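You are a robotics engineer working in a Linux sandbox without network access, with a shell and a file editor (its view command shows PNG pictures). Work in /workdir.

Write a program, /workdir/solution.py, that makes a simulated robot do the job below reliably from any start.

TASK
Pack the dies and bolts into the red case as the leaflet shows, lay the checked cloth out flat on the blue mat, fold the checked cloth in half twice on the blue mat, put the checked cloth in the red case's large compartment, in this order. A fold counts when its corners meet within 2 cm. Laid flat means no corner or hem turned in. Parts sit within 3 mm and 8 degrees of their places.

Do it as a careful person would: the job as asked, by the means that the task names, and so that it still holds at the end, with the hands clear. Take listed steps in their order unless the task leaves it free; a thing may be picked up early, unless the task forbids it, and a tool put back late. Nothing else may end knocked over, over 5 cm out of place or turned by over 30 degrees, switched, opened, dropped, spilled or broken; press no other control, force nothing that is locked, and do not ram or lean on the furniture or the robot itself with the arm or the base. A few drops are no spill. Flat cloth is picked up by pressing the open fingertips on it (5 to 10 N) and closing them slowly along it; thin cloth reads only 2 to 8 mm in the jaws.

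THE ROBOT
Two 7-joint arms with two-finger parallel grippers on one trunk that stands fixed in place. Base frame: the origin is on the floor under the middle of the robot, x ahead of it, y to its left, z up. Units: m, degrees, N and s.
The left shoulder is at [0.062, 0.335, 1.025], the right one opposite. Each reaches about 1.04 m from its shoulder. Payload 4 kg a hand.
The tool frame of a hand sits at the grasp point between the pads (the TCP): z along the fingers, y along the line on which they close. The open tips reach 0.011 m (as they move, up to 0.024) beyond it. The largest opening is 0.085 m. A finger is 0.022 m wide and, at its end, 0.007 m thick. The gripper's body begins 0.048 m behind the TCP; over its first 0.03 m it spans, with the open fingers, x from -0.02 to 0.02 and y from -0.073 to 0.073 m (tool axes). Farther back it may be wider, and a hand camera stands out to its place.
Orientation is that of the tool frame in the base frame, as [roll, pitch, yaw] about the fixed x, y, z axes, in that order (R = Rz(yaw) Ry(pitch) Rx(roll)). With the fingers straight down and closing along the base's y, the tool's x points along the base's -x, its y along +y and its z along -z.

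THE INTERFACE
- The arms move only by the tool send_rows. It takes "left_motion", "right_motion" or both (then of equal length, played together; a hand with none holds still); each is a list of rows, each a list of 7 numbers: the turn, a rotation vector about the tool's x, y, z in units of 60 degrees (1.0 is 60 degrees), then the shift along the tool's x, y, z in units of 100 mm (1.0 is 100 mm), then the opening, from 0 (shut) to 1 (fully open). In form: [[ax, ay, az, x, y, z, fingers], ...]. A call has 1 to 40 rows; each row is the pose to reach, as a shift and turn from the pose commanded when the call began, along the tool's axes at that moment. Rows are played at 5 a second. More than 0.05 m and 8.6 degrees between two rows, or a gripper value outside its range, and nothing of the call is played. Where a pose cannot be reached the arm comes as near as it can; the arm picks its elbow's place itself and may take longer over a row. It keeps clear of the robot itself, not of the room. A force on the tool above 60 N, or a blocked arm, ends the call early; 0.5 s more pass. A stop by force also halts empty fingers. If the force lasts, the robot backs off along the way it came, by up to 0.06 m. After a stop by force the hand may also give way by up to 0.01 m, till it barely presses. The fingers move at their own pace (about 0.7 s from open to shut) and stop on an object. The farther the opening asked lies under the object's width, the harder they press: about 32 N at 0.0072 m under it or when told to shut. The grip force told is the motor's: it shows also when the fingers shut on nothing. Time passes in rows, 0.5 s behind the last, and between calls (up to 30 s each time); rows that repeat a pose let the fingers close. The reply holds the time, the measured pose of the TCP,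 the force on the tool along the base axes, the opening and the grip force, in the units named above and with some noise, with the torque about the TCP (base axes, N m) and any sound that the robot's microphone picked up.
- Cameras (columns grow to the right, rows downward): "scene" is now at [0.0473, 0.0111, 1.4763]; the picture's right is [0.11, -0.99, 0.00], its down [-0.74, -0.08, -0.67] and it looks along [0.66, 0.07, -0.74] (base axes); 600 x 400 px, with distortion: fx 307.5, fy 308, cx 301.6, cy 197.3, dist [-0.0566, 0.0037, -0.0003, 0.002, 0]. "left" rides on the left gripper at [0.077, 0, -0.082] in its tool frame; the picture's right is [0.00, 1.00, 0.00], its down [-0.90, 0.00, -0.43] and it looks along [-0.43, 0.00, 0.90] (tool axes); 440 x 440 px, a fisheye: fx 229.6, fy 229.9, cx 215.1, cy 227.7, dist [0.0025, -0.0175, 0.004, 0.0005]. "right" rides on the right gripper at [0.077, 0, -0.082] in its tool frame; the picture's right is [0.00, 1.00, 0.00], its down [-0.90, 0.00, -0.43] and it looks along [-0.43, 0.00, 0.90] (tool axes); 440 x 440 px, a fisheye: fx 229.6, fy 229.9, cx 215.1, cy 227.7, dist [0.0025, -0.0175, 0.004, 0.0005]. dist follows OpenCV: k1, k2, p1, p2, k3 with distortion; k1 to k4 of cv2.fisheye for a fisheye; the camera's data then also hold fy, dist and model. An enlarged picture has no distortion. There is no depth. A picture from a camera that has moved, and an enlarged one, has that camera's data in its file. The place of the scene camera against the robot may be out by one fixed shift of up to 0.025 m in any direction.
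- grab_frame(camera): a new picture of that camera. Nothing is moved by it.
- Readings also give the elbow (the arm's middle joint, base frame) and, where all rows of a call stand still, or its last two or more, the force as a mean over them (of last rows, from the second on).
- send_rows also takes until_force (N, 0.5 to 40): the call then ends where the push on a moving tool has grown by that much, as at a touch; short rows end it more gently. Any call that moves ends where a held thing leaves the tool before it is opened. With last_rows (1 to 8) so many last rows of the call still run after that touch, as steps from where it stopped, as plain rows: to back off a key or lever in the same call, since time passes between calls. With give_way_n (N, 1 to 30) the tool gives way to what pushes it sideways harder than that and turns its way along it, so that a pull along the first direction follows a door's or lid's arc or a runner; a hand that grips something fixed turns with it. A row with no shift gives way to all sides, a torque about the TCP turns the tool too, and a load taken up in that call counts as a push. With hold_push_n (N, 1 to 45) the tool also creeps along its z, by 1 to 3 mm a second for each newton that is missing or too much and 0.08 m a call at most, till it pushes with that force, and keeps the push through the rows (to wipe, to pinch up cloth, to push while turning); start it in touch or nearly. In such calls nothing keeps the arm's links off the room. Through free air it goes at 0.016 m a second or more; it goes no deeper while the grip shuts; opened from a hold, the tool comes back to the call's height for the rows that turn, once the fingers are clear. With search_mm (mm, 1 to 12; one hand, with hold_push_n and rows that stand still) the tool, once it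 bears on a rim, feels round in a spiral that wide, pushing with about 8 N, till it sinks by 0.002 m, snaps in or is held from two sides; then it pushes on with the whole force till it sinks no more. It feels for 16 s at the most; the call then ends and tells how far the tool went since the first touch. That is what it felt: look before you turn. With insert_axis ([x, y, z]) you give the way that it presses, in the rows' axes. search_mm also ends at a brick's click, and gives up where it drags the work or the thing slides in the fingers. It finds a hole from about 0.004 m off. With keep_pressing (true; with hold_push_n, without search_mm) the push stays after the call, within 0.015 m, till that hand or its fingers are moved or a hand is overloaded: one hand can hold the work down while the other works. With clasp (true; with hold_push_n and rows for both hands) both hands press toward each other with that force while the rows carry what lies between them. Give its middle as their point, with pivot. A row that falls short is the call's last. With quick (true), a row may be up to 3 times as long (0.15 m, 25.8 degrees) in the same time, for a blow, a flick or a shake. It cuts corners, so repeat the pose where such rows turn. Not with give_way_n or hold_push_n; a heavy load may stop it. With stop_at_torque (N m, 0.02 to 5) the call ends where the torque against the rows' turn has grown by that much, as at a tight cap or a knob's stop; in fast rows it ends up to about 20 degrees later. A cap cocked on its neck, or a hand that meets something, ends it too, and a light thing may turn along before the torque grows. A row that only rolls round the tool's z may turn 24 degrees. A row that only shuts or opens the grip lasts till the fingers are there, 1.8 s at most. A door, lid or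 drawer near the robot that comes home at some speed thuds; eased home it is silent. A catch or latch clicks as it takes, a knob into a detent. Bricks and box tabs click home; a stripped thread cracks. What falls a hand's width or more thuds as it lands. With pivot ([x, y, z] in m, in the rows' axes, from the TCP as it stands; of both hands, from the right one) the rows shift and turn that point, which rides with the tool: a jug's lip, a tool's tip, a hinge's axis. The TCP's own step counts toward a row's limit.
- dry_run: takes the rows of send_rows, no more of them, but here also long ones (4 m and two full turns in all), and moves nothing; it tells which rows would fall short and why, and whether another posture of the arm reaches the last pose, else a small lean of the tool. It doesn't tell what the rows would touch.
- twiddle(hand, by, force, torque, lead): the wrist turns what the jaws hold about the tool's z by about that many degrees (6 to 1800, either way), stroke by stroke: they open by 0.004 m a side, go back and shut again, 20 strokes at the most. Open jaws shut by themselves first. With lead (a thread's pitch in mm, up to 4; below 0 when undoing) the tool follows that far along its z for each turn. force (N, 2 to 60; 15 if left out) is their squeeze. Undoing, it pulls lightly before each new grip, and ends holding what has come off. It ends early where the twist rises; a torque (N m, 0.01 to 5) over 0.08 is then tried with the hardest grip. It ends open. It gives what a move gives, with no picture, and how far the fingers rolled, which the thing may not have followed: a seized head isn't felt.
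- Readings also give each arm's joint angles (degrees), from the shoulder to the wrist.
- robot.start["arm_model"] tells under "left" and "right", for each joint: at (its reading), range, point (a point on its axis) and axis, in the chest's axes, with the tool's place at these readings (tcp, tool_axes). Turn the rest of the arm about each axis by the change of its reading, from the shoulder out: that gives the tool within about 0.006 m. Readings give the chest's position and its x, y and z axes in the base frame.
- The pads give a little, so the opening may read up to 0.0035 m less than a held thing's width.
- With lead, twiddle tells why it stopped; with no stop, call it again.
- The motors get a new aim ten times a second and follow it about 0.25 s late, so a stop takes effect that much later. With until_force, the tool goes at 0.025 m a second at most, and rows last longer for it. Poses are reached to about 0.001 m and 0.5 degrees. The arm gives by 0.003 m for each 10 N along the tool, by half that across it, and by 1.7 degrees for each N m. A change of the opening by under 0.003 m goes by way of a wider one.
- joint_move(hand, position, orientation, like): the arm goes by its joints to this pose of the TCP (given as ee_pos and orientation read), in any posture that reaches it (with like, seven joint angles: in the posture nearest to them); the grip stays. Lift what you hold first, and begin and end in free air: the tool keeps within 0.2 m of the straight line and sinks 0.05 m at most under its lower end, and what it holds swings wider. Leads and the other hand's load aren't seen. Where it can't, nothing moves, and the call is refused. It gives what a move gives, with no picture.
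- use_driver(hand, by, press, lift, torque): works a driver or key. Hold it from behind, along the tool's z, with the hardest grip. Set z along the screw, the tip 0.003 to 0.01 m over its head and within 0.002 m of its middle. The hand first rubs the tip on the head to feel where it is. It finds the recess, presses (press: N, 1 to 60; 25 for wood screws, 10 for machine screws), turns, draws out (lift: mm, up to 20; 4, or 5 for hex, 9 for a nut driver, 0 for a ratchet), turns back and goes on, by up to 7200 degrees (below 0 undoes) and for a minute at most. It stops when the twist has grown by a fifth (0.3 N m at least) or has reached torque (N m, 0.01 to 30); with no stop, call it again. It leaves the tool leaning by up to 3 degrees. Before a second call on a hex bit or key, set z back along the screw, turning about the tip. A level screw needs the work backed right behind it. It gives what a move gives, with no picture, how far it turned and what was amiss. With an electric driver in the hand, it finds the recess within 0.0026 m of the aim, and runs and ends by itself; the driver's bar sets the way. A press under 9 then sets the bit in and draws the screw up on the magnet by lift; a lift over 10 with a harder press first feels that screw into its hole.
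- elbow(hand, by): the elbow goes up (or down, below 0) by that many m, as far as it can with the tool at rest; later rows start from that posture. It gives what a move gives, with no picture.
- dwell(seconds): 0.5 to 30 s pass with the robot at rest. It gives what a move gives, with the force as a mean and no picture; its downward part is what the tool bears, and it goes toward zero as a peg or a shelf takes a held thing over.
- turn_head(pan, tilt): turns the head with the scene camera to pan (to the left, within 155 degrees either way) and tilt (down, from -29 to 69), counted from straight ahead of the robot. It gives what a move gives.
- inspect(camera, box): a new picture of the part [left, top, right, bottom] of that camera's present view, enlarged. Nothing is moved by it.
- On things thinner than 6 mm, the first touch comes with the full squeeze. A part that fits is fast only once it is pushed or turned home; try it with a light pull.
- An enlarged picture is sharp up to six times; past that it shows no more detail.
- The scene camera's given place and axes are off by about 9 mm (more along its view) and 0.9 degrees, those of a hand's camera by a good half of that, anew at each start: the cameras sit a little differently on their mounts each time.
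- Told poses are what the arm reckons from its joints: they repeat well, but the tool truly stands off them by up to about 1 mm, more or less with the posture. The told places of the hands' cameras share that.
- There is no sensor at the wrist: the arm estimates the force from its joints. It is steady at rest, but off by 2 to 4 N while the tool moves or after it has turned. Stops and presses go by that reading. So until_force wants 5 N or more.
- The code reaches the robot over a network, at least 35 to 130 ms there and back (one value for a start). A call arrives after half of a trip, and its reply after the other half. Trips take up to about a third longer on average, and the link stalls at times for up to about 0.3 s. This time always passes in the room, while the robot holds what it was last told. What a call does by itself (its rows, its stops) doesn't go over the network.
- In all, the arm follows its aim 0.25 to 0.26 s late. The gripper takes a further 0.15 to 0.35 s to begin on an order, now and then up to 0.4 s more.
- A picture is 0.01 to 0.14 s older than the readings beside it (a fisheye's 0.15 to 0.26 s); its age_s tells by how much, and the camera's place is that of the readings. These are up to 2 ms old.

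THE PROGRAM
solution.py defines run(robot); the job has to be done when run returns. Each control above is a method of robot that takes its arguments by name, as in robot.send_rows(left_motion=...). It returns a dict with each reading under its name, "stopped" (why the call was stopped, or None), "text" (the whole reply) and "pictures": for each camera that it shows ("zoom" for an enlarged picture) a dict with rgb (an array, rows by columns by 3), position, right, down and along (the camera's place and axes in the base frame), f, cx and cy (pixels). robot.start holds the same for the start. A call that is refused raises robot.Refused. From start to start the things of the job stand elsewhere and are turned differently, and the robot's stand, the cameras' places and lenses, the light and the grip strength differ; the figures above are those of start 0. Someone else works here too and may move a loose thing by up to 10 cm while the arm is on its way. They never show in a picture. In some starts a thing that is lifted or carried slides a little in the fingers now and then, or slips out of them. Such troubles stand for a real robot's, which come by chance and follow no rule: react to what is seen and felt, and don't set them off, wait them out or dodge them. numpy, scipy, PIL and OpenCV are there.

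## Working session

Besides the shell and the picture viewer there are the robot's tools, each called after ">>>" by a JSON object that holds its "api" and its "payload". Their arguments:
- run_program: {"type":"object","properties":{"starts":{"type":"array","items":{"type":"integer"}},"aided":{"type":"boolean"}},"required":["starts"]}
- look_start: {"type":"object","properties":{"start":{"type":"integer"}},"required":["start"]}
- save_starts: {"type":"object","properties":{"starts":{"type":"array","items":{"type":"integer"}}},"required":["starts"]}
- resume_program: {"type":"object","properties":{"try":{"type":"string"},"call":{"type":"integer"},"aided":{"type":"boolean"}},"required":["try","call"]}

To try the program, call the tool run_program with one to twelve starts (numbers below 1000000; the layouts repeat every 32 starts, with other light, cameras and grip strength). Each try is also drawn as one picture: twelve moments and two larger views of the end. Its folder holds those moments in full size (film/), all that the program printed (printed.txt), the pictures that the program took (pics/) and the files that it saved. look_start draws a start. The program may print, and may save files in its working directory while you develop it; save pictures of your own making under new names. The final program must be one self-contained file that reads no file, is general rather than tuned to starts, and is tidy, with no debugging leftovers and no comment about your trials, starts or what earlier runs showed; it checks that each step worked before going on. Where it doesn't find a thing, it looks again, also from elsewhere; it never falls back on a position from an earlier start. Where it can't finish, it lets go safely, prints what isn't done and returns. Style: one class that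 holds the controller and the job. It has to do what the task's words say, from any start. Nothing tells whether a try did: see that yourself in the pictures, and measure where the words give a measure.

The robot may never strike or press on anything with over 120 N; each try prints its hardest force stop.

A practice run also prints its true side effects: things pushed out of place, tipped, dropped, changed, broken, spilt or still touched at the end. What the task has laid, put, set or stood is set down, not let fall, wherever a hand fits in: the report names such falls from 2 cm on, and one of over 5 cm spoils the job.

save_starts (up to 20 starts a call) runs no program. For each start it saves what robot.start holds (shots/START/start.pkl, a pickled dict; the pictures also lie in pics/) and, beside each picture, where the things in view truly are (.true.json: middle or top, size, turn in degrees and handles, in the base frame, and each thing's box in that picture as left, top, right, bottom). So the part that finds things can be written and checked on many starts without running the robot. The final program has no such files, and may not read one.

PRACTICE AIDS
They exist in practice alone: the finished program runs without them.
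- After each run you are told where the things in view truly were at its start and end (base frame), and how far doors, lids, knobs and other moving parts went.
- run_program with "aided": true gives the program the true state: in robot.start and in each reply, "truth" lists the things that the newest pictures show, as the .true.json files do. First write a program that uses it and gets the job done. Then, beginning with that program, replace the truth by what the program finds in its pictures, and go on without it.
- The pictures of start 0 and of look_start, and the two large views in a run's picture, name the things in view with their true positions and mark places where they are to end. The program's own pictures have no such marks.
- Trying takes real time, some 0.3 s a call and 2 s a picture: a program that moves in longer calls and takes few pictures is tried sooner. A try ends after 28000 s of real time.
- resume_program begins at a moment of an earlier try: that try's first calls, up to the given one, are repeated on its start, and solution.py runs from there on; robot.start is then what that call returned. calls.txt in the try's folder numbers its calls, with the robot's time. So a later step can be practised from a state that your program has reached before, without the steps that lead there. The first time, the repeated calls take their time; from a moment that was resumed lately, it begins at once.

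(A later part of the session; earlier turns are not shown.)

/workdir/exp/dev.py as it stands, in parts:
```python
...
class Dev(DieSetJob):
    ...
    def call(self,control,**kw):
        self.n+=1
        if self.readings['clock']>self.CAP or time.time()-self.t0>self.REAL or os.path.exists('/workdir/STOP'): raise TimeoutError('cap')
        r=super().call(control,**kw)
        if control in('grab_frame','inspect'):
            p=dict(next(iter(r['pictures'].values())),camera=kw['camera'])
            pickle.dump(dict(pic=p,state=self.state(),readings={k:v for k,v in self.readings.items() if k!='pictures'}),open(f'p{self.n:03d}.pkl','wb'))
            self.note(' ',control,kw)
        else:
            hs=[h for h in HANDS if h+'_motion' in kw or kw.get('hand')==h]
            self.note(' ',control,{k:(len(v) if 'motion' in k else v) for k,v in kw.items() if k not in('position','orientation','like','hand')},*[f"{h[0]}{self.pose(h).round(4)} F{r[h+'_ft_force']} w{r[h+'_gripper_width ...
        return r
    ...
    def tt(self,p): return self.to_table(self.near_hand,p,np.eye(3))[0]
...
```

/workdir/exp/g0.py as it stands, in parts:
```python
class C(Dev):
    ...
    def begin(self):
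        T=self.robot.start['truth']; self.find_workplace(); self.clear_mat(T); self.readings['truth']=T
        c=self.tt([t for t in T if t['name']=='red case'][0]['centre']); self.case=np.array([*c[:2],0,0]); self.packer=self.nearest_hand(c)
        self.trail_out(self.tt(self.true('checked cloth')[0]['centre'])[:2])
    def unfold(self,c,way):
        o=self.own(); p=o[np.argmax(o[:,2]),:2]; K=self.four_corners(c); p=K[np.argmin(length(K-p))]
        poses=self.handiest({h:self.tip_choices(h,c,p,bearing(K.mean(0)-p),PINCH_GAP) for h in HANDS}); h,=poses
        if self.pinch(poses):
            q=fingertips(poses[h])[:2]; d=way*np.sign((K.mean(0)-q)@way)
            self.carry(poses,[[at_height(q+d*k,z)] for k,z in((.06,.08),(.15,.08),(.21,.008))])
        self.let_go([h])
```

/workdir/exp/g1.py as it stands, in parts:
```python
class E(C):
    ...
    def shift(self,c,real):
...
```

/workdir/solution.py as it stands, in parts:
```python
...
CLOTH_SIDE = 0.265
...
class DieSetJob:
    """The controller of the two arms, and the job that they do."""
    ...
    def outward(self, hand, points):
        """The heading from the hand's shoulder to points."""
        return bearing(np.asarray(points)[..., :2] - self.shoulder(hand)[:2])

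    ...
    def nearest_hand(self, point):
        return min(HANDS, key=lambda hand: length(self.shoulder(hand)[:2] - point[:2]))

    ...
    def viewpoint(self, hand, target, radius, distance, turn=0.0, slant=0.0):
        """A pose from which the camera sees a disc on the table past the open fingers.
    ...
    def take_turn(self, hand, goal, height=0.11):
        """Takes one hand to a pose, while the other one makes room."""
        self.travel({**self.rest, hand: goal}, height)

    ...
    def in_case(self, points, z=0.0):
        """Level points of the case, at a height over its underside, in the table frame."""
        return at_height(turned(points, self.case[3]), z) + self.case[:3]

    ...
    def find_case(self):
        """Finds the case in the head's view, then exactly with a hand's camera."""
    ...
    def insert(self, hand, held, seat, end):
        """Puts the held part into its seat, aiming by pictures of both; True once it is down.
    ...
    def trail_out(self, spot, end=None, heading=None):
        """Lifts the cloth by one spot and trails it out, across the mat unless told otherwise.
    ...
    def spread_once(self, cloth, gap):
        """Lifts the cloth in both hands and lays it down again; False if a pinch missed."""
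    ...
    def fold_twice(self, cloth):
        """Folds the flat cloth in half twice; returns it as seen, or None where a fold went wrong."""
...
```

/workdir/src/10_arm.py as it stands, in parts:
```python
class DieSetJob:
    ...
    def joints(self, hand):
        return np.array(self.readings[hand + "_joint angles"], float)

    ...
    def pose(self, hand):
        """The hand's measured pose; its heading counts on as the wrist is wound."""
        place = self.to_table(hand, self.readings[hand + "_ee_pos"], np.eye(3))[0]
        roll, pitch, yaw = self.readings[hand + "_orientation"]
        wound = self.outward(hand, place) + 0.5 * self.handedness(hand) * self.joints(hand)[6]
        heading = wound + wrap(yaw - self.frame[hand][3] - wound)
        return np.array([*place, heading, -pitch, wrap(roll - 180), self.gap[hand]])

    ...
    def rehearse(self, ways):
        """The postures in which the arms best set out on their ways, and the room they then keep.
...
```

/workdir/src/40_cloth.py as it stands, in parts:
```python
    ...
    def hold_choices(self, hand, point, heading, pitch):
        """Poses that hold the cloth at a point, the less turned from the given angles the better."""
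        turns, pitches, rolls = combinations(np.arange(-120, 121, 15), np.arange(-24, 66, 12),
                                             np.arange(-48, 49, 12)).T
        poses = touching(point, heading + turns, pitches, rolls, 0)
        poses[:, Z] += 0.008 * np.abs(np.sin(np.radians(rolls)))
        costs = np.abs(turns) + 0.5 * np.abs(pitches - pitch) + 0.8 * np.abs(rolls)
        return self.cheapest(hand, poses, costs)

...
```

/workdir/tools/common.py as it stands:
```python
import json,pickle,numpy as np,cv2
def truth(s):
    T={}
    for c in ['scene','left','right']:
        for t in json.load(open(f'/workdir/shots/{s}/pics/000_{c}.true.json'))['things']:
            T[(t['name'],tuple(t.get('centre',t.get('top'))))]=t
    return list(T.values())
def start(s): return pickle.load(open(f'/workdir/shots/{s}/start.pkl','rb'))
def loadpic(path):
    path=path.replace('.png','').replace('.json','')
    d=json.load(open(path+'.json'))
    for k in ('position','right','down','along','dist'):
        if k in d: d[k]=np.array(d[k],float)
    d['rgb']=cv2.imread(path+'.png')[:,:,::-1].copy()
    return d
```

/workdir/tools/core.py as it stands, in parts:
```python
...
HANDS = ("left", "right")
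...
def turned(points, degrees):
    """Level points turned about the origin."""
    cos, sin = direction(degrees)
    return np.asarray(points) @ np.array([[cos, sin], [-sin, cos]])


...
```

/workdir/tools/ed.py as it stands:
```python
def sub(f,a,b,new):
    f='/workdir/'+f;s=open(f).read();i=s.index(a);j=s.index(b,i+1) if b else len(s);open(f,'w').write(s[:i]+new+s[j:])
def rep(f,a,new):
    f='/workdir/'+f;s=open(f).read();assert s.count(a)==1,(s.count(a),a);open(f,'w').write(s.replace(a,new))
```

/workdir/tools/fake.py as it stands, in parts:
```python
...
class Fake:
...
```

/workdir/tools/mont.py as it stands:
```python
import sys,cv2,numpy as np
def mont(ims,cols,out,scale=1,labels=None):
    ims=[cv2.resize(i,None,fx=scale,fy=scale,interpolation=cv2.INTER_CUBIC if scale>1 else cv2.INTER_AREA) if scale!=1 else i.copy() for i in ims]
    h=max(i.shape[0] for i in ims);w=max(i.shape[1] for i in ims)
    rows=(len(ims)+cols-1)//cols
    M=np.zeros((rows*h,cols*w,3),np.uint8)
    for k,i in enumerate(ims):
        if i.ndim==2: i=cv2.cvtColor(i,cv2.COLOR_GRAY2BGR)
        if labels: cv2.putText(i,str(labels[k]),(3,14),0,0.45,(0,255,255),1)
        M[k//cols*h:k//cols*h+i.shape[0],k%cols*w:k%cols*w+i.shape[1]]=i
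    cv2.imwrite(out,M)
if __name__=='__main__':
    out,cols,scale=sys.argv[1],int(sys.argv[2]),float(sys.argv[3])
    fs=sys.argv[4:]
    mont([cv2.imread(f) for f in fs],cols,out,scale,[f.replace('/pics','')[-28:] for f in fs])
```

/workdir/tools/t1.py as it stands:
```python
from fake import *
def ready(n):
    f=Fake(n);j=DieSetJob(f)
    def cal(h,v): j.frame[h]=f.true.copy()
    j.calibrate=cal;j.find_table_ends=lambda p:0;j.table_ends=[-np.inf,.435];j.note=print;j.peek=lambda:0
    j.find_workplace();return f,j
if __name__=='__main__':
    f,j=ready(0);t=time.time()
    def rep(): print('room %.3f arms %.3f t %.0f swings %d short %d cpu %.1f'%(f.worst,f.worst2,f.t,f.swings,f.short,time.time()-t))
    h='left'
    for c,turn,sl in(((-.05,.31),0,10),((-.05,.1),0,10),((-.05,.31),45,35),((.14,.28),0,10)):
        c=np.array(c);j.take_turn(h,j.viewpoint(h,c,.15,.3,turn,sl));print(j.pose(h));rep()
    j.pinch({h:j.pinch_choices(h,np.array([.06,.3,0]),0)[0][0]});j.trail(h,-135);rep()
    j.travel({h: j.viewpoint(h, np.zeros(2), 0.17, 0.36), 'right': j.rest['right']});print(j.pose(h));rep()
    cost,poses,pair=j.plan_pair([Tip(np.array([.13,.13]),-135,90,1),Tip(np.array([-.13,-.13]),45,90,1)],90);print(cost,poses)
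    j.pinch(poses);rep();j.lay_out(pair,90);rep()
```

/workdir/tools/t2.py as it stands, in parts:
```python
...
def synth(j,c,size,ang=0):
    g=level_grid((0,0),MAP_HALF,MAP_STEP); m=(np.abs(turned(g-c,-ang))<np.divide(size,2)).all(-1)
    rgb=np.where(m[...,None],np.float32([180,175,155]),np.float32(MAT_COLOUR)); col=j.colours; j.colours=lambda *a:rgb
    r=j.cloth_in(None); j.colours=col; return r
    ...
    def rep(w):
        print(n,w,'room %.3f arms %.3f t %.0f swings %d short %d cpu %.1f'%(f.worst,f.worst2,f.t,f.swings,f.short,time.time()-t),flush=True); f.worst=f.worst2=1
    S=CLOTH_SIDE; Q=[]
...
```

```bash
cd /workdir && python3 - <<'E'
import sys; sys.path.insert(0,'tools')
from ed import *
sub('exp/g0.py',"        c=self.tt([t for t in T","        self.trail_out(","        self.find_case(); self.readings['truth']=T\n")
rep('tools/t1.py',"def ready(n):\n    f=Fake(n);j=DieSetJob(f)","def ready(n,cls=DieSetJob):\n    f=Fake(n);j=cls(f);j.find_front_edge=lambda p:0;j.front_edge=-.205")
E
python3 tools/build.py exp/dev.py exp/g0.py exp/g1.py; cat > tools/t21.py <<'E'
# offline kinematics of the experiment class in solution.py
from t2 import *
sys.path.insert(0,'/workdir'); import solution as so
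class F(so.E):
    def call(s,c,**k): return so.DieSetJob.call(s,c,**k)
    def hang(s,t): pass
for n in map(int,sys.argv[1:]):
    f,j=ready(n,F);t=time.time(); j.case=np.array([-.005,-.305,0,0]); j.packer=j.nearest_hand(j.in_case((.09,0))); j.peek=lambda *a:0
    def rep(w):
        print(n,w,'room %.3f arms %.3f t %.0f swings %d short %d cpu %.1f'%(f.worst,f.worst2,f.t,f.swings,f.short,time.time()-t),flush=True); f.worst=f.worst2=1
    S=CLOTH_SIDE; Q=[]
    def look():
        h=j.near_hand; j.take_turn(h,j.viewpoint(h,np.zeros(2),.17,.36,-j.outward(h,np.zeros(2)))); return Q.pop(0)
    j.look_at_cloth=look; j.is_stowed=lambda:True; j.note=lambda *a:print(*a) if a[0]=='CARRY' else 0
    Q.append(synth(j,(0,0),(.2,.2),30)); j.spread_once(look(),.03); rep('spread')
    for j.direct in (0,1):
        q=synth(j,(-.068,0),(S/2,S/2),1); hf=synth(j,(-.068,0),(S/2,S),1)
        Q[:]=[synth(j,(0,.02),(S,S),5),hf,hf,q,q]; c=j.fold_twice(look()); rep('fold')
        j.note=lambda *a:0
        j.shift(c,0); rep('shift'); j.unfold(c,np.eye(2)[1-j.direct]); rep('unfold'); j.shift(c,1); rep('stow')
E
cd tools; python3 t21.py 0 1 3 2>&1 | sed 's/, /,/g' | cut -c1-200
```

```text
CARRY [[30,60,0],[15,0,0],[0,60,0]] [[30,24,0],[15,36,0],[0,24,0]]
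CARRY [[0,24,0],[0,24,0],[0,24,0],[0,12,0],[0,24,0]] [[0,24,0],[0,24,0],[0,24,0],[0,24,0],[0,24,0]]
0 spread room 0.049 arms -0.017 t 76 swings 2 short 25 cpu 3.2
CARRY [[275,12,0],[270,12,0]] [[95,24,-12],[90,24,0]]
CARRY [[270,12,0],[270,12,0],[270,12,0],[270,12,0],[270,12,0]] [[90,24,0],[90,24,0],[90,24,0],[90,24,0],[90,24,0]]
CARRY [[361,12,0],[383,0,0],[406,-12,0],[428,12,0],[450,0,0]] [[1,48,0],[23,36,0],[46,24,0],[68,48,0],[90,36,0]]
CARRY [[450,0,0],[450,0,0],[450,12,0],[450,0,0],[450,-12,0]] [[90,36,0],[90,36,0],[90,48,0],[90,36,0],[90,24,0]]
0 fold room 0.010 arms 0.004 t 157 swings 9 short 25 cpu 11.5
0 shift room 0.045 arms 0.159 t 178 swings 9 short 25 cpu 12.5
0 unfold room 0.053 arms 0.211 t 191 swings 9 short 25 cpu 13.1
0 stow room 0.045 arms 0.308 t 206 swings 9 short 25 cpu 13.7
0 fold room 0.045 arms 0.001 t 269 swings 10 short 25 cpu 20.4
0 shift room 0.048 arms 0.274 t 282 swings 10 short 25 cpu 21.1
0 unfold room 0.053 arms 0.113 t 295 swings 10 short 25 cpu 21.7
0 stow room 0.048 arms 0.112 t 306 swings 10 short 25 cpu 22.2
CARRY [[-60,0,0],[-73,-12,0],[-86,-12,0]] [[-15,48,0],[-28,48,12],[-41,12,36]]
CARRY [[-86,12,0],[-86,12,0],[-86,-24,12],[-86,-12,0],[-86,-12,0]] [[-41,36,0],[-41,36,0],[-41,-12,36],[-41,-12,36],[-41,-12,36]]
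1 spread room 0.037 arms 0.005 t 71 swings 2 short 0 cpu 2.2
CARRY [[365,12,0],[386,12,0],[408,12,0],[429,12,0],[450,12,0]] [[5,36,0],[26,24,0],[48,24,0],[69,24,0],[90,24,0]]
CARRY [[450,12,0],[450,12,12],[450,12,0],[450,12,0],[450,12,0]] [[90,24,0],[90,24,0],[90,24,-12],[90,24,-36],[90,24,-36]]
CARRY [[361,-12,0],[383,-12,0],[406,-12,0],[428,-12,0],[450,-12,12]] [[1,36,0],[23,24,0],[46,24,0],[68,24,0],[90,24,0]]
CARRY [[450,-12,12],[450,0,12],[450,-12,0],[450,-12,0],[450,-12,0]] [[90,24,0],[90,24,0],[90,24,-12],[90,24,-36],[90,36,-36]]
1 fold room 0.041 arms 0.012 t 137 swings 2 short 0 cpu 7.8
1 shift room 0.048 arms 0.335 t 156 swings 2 short 0 cpu 8.7
1 unfold room 0.053 arms 0.483 t 168 swings 2 short 0 cpu 9.2
1 stow room 0.048 arms 0.235 t 184 swings 2 short 0 cpu 10.0
1 fold room 0.041 arms 0.028 t 250 swings 2 short 0 cpu 15.3
1 shift room 0.048 arms 0.420 t 261 swings 2 short 0 cpu 15.7
1 unfold room 0.053 arms 0.481 t 272 swings 2 short 0 cpu 16.1
1 stow room 0.048 arms 0.347 t 283 swings 2 short 0 cpu 16.6
CARRY [[30,48,-12],[49,36,-24],[69,-24,-48],[88,-24,-36]] [[30,-12,0],[49,-12,0],[69,-12,0],[88,0,0]]
CARRY [[88,-24,-24],[88,-24,-24],[88,-24,-24],[88,-12,-24],[88,-12,-24]] [[88,24,0],[88,24,0],[88,-12,-12],[88,-12,0],[88,-12,0]]
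3 spread room 0.044 arms 0.036 t 74 swings 2 short 0 cpu 3.9
CARRY [[5,36,0],[-19,24,0],[-42,24,0],[-66,24,0],[-90,24,0]] [[5,12,0],[-19,12,0],[-42,12,0],[-66,12,0],[-90,12,0]]
CARRY [[-90,24,0],[-90,24,0],[-90,24,12],[-90,24,36],[-90,24,36]] [[-90,12,0],[-90,12,0],[-90,12,0],[-90,12,0],[-90,12,0]]
CARRY [[1,36,0],[-22,24,0],[-44,24,0],[-67,24,0],[-90,24,0]] [[1,-12,0],[-22,-12,0],[-44,-12,0],[-67,-12,0],[-90,-12,0]]
CARRY [[-90,24,0],[-90,24,0],[-90,24,12],[-90,24,36],[-90,24,36]] [[-90,-12,0],[-90,-12,-12],[-90,-12,0],[-90,-12,0],[-90,-12,0]]
3 fold room 0.041 arms 0.033 t 135 swings 2 short 0 cpu 10.4
3 shift room 0.048 arms 0.256 t 154 swings 2 short 0 cpu 11.1
3 unfold room 0.053 arms 0.399 t 165 swings 2 short 0 cpu 11.5
3 stow room 0.048 arms 0.420 t 179 swings 2 short 0 cpu 11.9
3 fold room 0.041 arms 0.035 t 242 swings 2 short 0 cpu 16.9
3 shift room 0.048 arms 0.404 t 252 swings 2 short 0 cpu 17.4
3 unfold room 0.053 arms 0.259 t 264 swings 2 short 0 cpu 18.0
3 stow room 0.048 arms 0.260 t 274 swings 2 short 0 cpu 18.5
```

```bash
cd /workdir/tools; cat > t22.py <<'E'
from t2 import *
f,j=ready(0); j.note=lambda *a:print(*a) if a[0]=='PAIR' else 0
go=j.go
def g(*a,**k):
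    f.worst=f.worst2=1; r=j.rehearse(a[0])[0]; go(*a,**k); print('go %.3f arms %.3f short %d'%(r,f.worst2,f.short),[(j.pose(h)[:6].round(2).tolist(),j.joints(h).round().astype(int).tolist()) for h in HANDS])
j.go=g
h=j.near_hand; j.take_turn(h,j.viewpoint(h,np.zeros(2),.17,.36,-j.outward(h,np.zeros(2))))
j.spread_once(synth(j,(0,0),(.2,.2),30),.03); print(f.bad[:2],f.bad[-1:]); print(j.arm_model['left']['range'])
E
python3 t22.py | sed 's/, /,/g'
```

```text
go 0.012 arms 0.351 short 0 [([-0.06,-0.01,0.27,6.59,11.13,0.0],[38,42,22,54,-10,76,-27]),([-0.3,-0.51,0.2,-0.0,-0.0,0.0],[-60,23,-55,110,22,58,-4])]
PAIR 0.9291105213111757 152.15749479298768 90 [array([0.03  ,0.1004]),array([ 0.1024,-0.024 ])] [array([30.0166,12.    ]),array([30.0166,30.    ])]
go 0.012 arms 0.019 short 0 [([0.02,0.1,0.03,30.02,12.0,0.0],[29,62,25,60,-17,53,-39]),([0.09,-0.03,0.03,30.02,30.0,0.0],[11,72,-40,53,53,38,-23])]
go -0.009 arms -0.017 short 0 [([-0.18,0.05,0.3,0.43,60.0,-0.0],[110,36,90,130,37,-5,-78]),([-0.17,-0.05,0.31,0.43,24.0,0.0],[20,30,-39,79,41,67,-66])]
go -0.092 arms 0.133 short 18 [([0.1,0.13,0.03,0.43,24.0,-0.0],[176,-65,145,64,56,42,-45]),([0.1,-0.13,0.03,0.43,24.0,0.0],[11,70,-34,50,54,50,-49])]
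[('left',8,array([170.,-11.,140.,126., 39., 30.,-60.]),array([-0.25, 0.13, 0.23, 0.43,24.  ,-0.  , 0.  ])),('left',9,array([175.,-14.,145.,128., 49., 26.,-70.]),array([-0.25, 0.13, 0.2 , 0.43,24.  ,-0.  , 0.  ]))] [('left',6,array([175.,-62.,143., 63., 54., 46.,-42.]),array([ 0.1 , 0.13, 0.06, 0.43,24.  ,-0.  , 0.03]))]
[[-175.0,175.0],[-126.0,126.0],[-175.0,175.0],[2.0,145.0],[-175.0,175.0],[-117.0,117.0],[-175.0,175.0]]
```

```bash
cd /workdir && python3 - <<'E'
import sys; sys.path.insert(0,'tools')
from ed import *
rep('src/40_cloth.py',"costs = np.abs(turns) + 0.5 * np.abs(pitches - pitch) + 0.8 * np.abs(rolls)","costs = (2 * turns ** 2 + (pitches - pitch) ** 2 + 1.2 * rolls ** 2) / 50")
E
python3 tools/build.py exp/dev.py exp/g0.py exp/g1.py; cd tools; cat t20.py; python3 t21.py 0 2>&1 | sed 's/, /,/g' | cut -c1-200 | head -8; (python3 t20.py 0 0 16 > /tmp/a0 & python3 t20.py 1 0 12 > /tmp/a1; wait; cut -c1-150 /tmp/a0 /tmp/a1)
```

```text
from t2 import *
import copy
n=int(sys.argv[1]); f,j=ready(n); r0=copy.deepcopy({k:v for k,v in f.r.items() if k.startswith(('left_','right_'))})
for k in range(int(sys.argv[2]),int(sys.argv[3])):
    rng=np.random.default_rng(k); f.r.update(copy.deepcopy(r0)); j.readings.update(f.r); f.worst=f.worst2=1; f.short=0; f.bad=[]; f.t=0; L=[]; j.note=lambda *a:L.append(a); j.lifted_by=[]; t=time.time()
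    h=j.near_hand; j.take_turn(h,j.viewpoint(h,np.zeros(2),.17,.36,-j.outward(h,np.zeros(2))))
    big=k%2; c=synth(j,rng.uniform(-.025,.025,2)+(-.015,0),rng.uniform(.23,.26,2) if big else rng.uniform(.13,.2,2),rng.uniform(-10,10) if big else rng.uniform(0,90))
    if not big: i=rng.integers(4); c=c._replace(tips=[c.tips[i],c.tips[i-1]])
    try: j.spread_once(c,.03)
    except RuntimeError as e: print(e)
    P=[a for a in L if a[0]=='PAIR']; C=[a for a in L if a[0]=='CARRY']
    print(n,k,P and '%d a%d %s'%(P[0][2],P[0][3],np.array(P[0][5]).round().astype(int).tolist()),[w[0] for w in C[-1][1:]],'room %.3f arms %.3f t %.0f short %d cpu %.0f'%(f.worst,f.worst2,f.t,f.short,time.time()-t),*f.bad[:1],flush=True)
CARRY [[30,24,-12],[15,24,-12],[0,24,-12]] [[30,24,12],[15,24,12],[0,24,12]]
CARRY [[0,24,0],[0,24,0],[0,24,0],[0,12,0],[0,24,0]] [[0,24,0],[0,24,0],[0,24,0],[0,24,0],[0,24,0]]
0 spread room 0.049 arms 0.002 t 71 swings 2 short 0 cpu 1.9
CARRY [[275,12,0],[270,12,0]] [[95,24,-12],[90,24,0]]
CARRY [[270,12,0],[270,12,0],[270,12,0],[270,12,0],[270,12,0]] [[90,24,0],[90,24,0],[90,24,0],[90,24,0],[90,24,0]]
CARRY [[361,0,-12],[383,0,0],[406,0,12],[428,0,0],[450,0,0]] [[1,24,0],[23,36,0],[46,24,0],[68,36,0],[90,36,0]]
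CARRY [[450,0,0],[450,0,0],[450,0,0],[450,0,0],[450,0,0]] [[90,36,0],[90,36,0],[90,36,0],[90,36,0],[90,36,0]]
0 fold room 0.045 arms 0.001 t 132 swings 2 short 0 cpu 7.5
0 0 171 a90 [[313, 42], [-17, 12]] [[324, 24, 0], [-6, 24, 0]] room 0.033 arms -0.007 t 29 short 0 cpu 2
0 1 122 a90 [[-4, 12], [-4, 18]] [[0, 24, 0], [0, 24, 0]] room 0.053 arms 0.046 t 25 short 0 cpu 2
0 2 197 a90 [[-36, 12], [-36, -12]] [[-1, 36, -12], [-16, 36, 24]] room 0.053 arms 0.004 t 27 short 0 cpu 3
0 3 115 a90 [[-8, 12], [-8, 12]] [[0, 24, 0], [0, 24, 0]] room 0.053 arms 0.034 t 26 short 0 cpu 2
0 4 134 a90 [[-36, 24], [-36, 12]] [[-1, 24, 0], [-1, 24, 0]] room 0.052 arms -0.003 t 28 short 0 cpu 2
0 5 138 a90 [[-9, 18], [-9, 24]] [[0, 24, 0], [0, 24, 0]] room 0.052 arms 0.023 t 26 short 0 cpu 3
0 6 197 a90 [[-1, -12], [14, 18]] [[4, 36, -12], [19, 48, 0]] room 0.053 arms -0.016 t 27 short 0 cpu 3
0 7 133 a90 [[-4, 18], [-4, 24]] [[0, 24, 0], [0, 24, 0]] room 0.052 arms 0.025 t 26 short 0 cpu 3
0 8 206 a90 [[-12, -12], [3, 24]] [[5, 36, -12], [20, 48, 0]] room 0.052 arms -0.014 t 28 short 0 cpu 3
0 9 136 a90 [[4, 18], [4, 24]] [[0, 24, 0], [0, 24, 0]] room 0.052 arms 0.041 t 26 short 0 cpu 3
0 10 223 a90 [[46, -12], [46, 36]] [[3, 36, -12], [-12, 36, 24]] room 0.048 arms -0.005 t 29 short 0 cpu 3
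0 11 117 a90 [[-7, 12], [-7, 18]] [[0, 24, 0], [0, 24, 0]] room 0.053 arms 0.018 t 26 short 0 cpu 4
0 12 184 a90 [[-59, 24], [286, -12]] [[-7, 24, 0], [338, 24, 0]] room 0.050 arms -0.002 t 31 short 0 cpu 3
0 13 141 a90 [[-9, 18], [-9, 24]] [[0, 24, 0], [0, 24, 0]] room 0.052 arms 0.021 t 26 short 0 cpu 2
0 14 233 a90 [[58, -12], [58, 12]] [[1, 36, -12], [-14, 36, 24]] room 0.053 arms 0.006 t 29 short 0 cpu 2
0 15 127 a90 [[2, 12], [2, 24]] [[1, 24, 0], [1, 24, 0]] room 0.052 arms 0.020 t 27 short 0 cpu 2
1 0 307 a0 [[-17, 12], [-2, 54]] [[-84, 24, 0], [-54, 0, 48]] room 0.038 arms -0.009 t 31 short 0 cpu 3
1 1 304 a0 [[-4, -12], [-4, 24]] [[-89, -12, 24], [-89, -24, 24]] room 0.044 arms 0.048 t 29 short 0 cpu 3
1 2 225 a0 [[-36, -12], [-21, 36]] [[-86, -12, 24], [-86, -24, 24]] room 0.044 arms 0.013 t 29 short 0 cpu 2
1 3 294 a0 [[-8, -12], [-8, 18]] [[-89, -12, 24], [-89, -24, 24]] room 0.044 arms 0.050 t 29 short 0 cpu 2
1 4 312 a0 [[55, -12], [55, 48]] [[83, -24, -12], [83, 36, -24]] room 0.042 arms -0.019 t 32 short 0 cpu 3
1 5 308 a0 [[-9, -12], [-9, 30]] [[-89, -12, 24], [-89, -24, 24]] room 0.044 arms 0.050 t 28 short 0 cpu 3
1 6 225 a0 [[-1, -12], [-1, 36]] [[-88, -12, 24], [-88, -24, 24]] room 0.044 arms -0.002 t 31 short 0 cpu 3
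1 7 304 a0 [[-4, -12], [-4, 24]] [[-89, -12, 24], [-89, -24, 24]] room 0.044 arms 0.049 t 29 short 0 cpu 3
1 8 219 a0 [[-12, -12], [-12, 36]] [[-86, -12, 24], [-86, -24, 24]] room 0.044 arms -0.002 t 32 short 7 cpu 3 ('left', 19, array([-17.,  52., -26.,  3
1 9 322 a0 [[4, -12], [4, 24]] [[-89, -12, 24], [-89, -24, 24]] room 0.044 arms 0.049 t 29 short 0 cpu 3
1 10 325 a0 [[46, -12], [46, 42]] [[85, -24, -12], [85, 36, -24]] room 0.045 arms 0.002 t 32 short 0 cpu 4
1 11 296 a0 [[-7, -12], [-7, 18]] [[-89, -12, 24], [-89, -24, 24]] room 0.044 arms 0.042 t 29 short 0 cpu 3
```

```bash
cd /workdir/tools && python3 - <<'E'
from ld import *
from common import *
for n in range(32):
    T=truth(n); m=[t for t in T if t['name']=='blue mat'][0]; f=lambda p:turned(np.array(p[:2])-m['top'][:2],-m['yaw']-90)
    on=[t['name'] for t in T if ('die' in t['name'] or 'bolt' in t['name']) and 'case' not in t['name'] and 'centre' in t and f(t['centre'])[1]<.205]
    print(n,len(on),'B'*sum('bolt' in o for o in on),end=' | ')
E
```

```text
0 2  | 1 3 B | 2 3 B | 3 3  | 4 1  | 5 2  | 6 3 BB | 7 4 B | 8 4 BB | 9 3  | 10 2 B | 11 1 B | 12 2  | 13 2 B | 14 3 B | 15 2  | 16 3  | 17 3  | 18 3 B | 19 2  | 20 2  | 21 2  | 22 2  | 23 3 B | 24 2  | 25 1  | 26 3 BB | 27 3 B | 28 3 B | 29 4 BB | 30 2 B | 31 3  | 
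```

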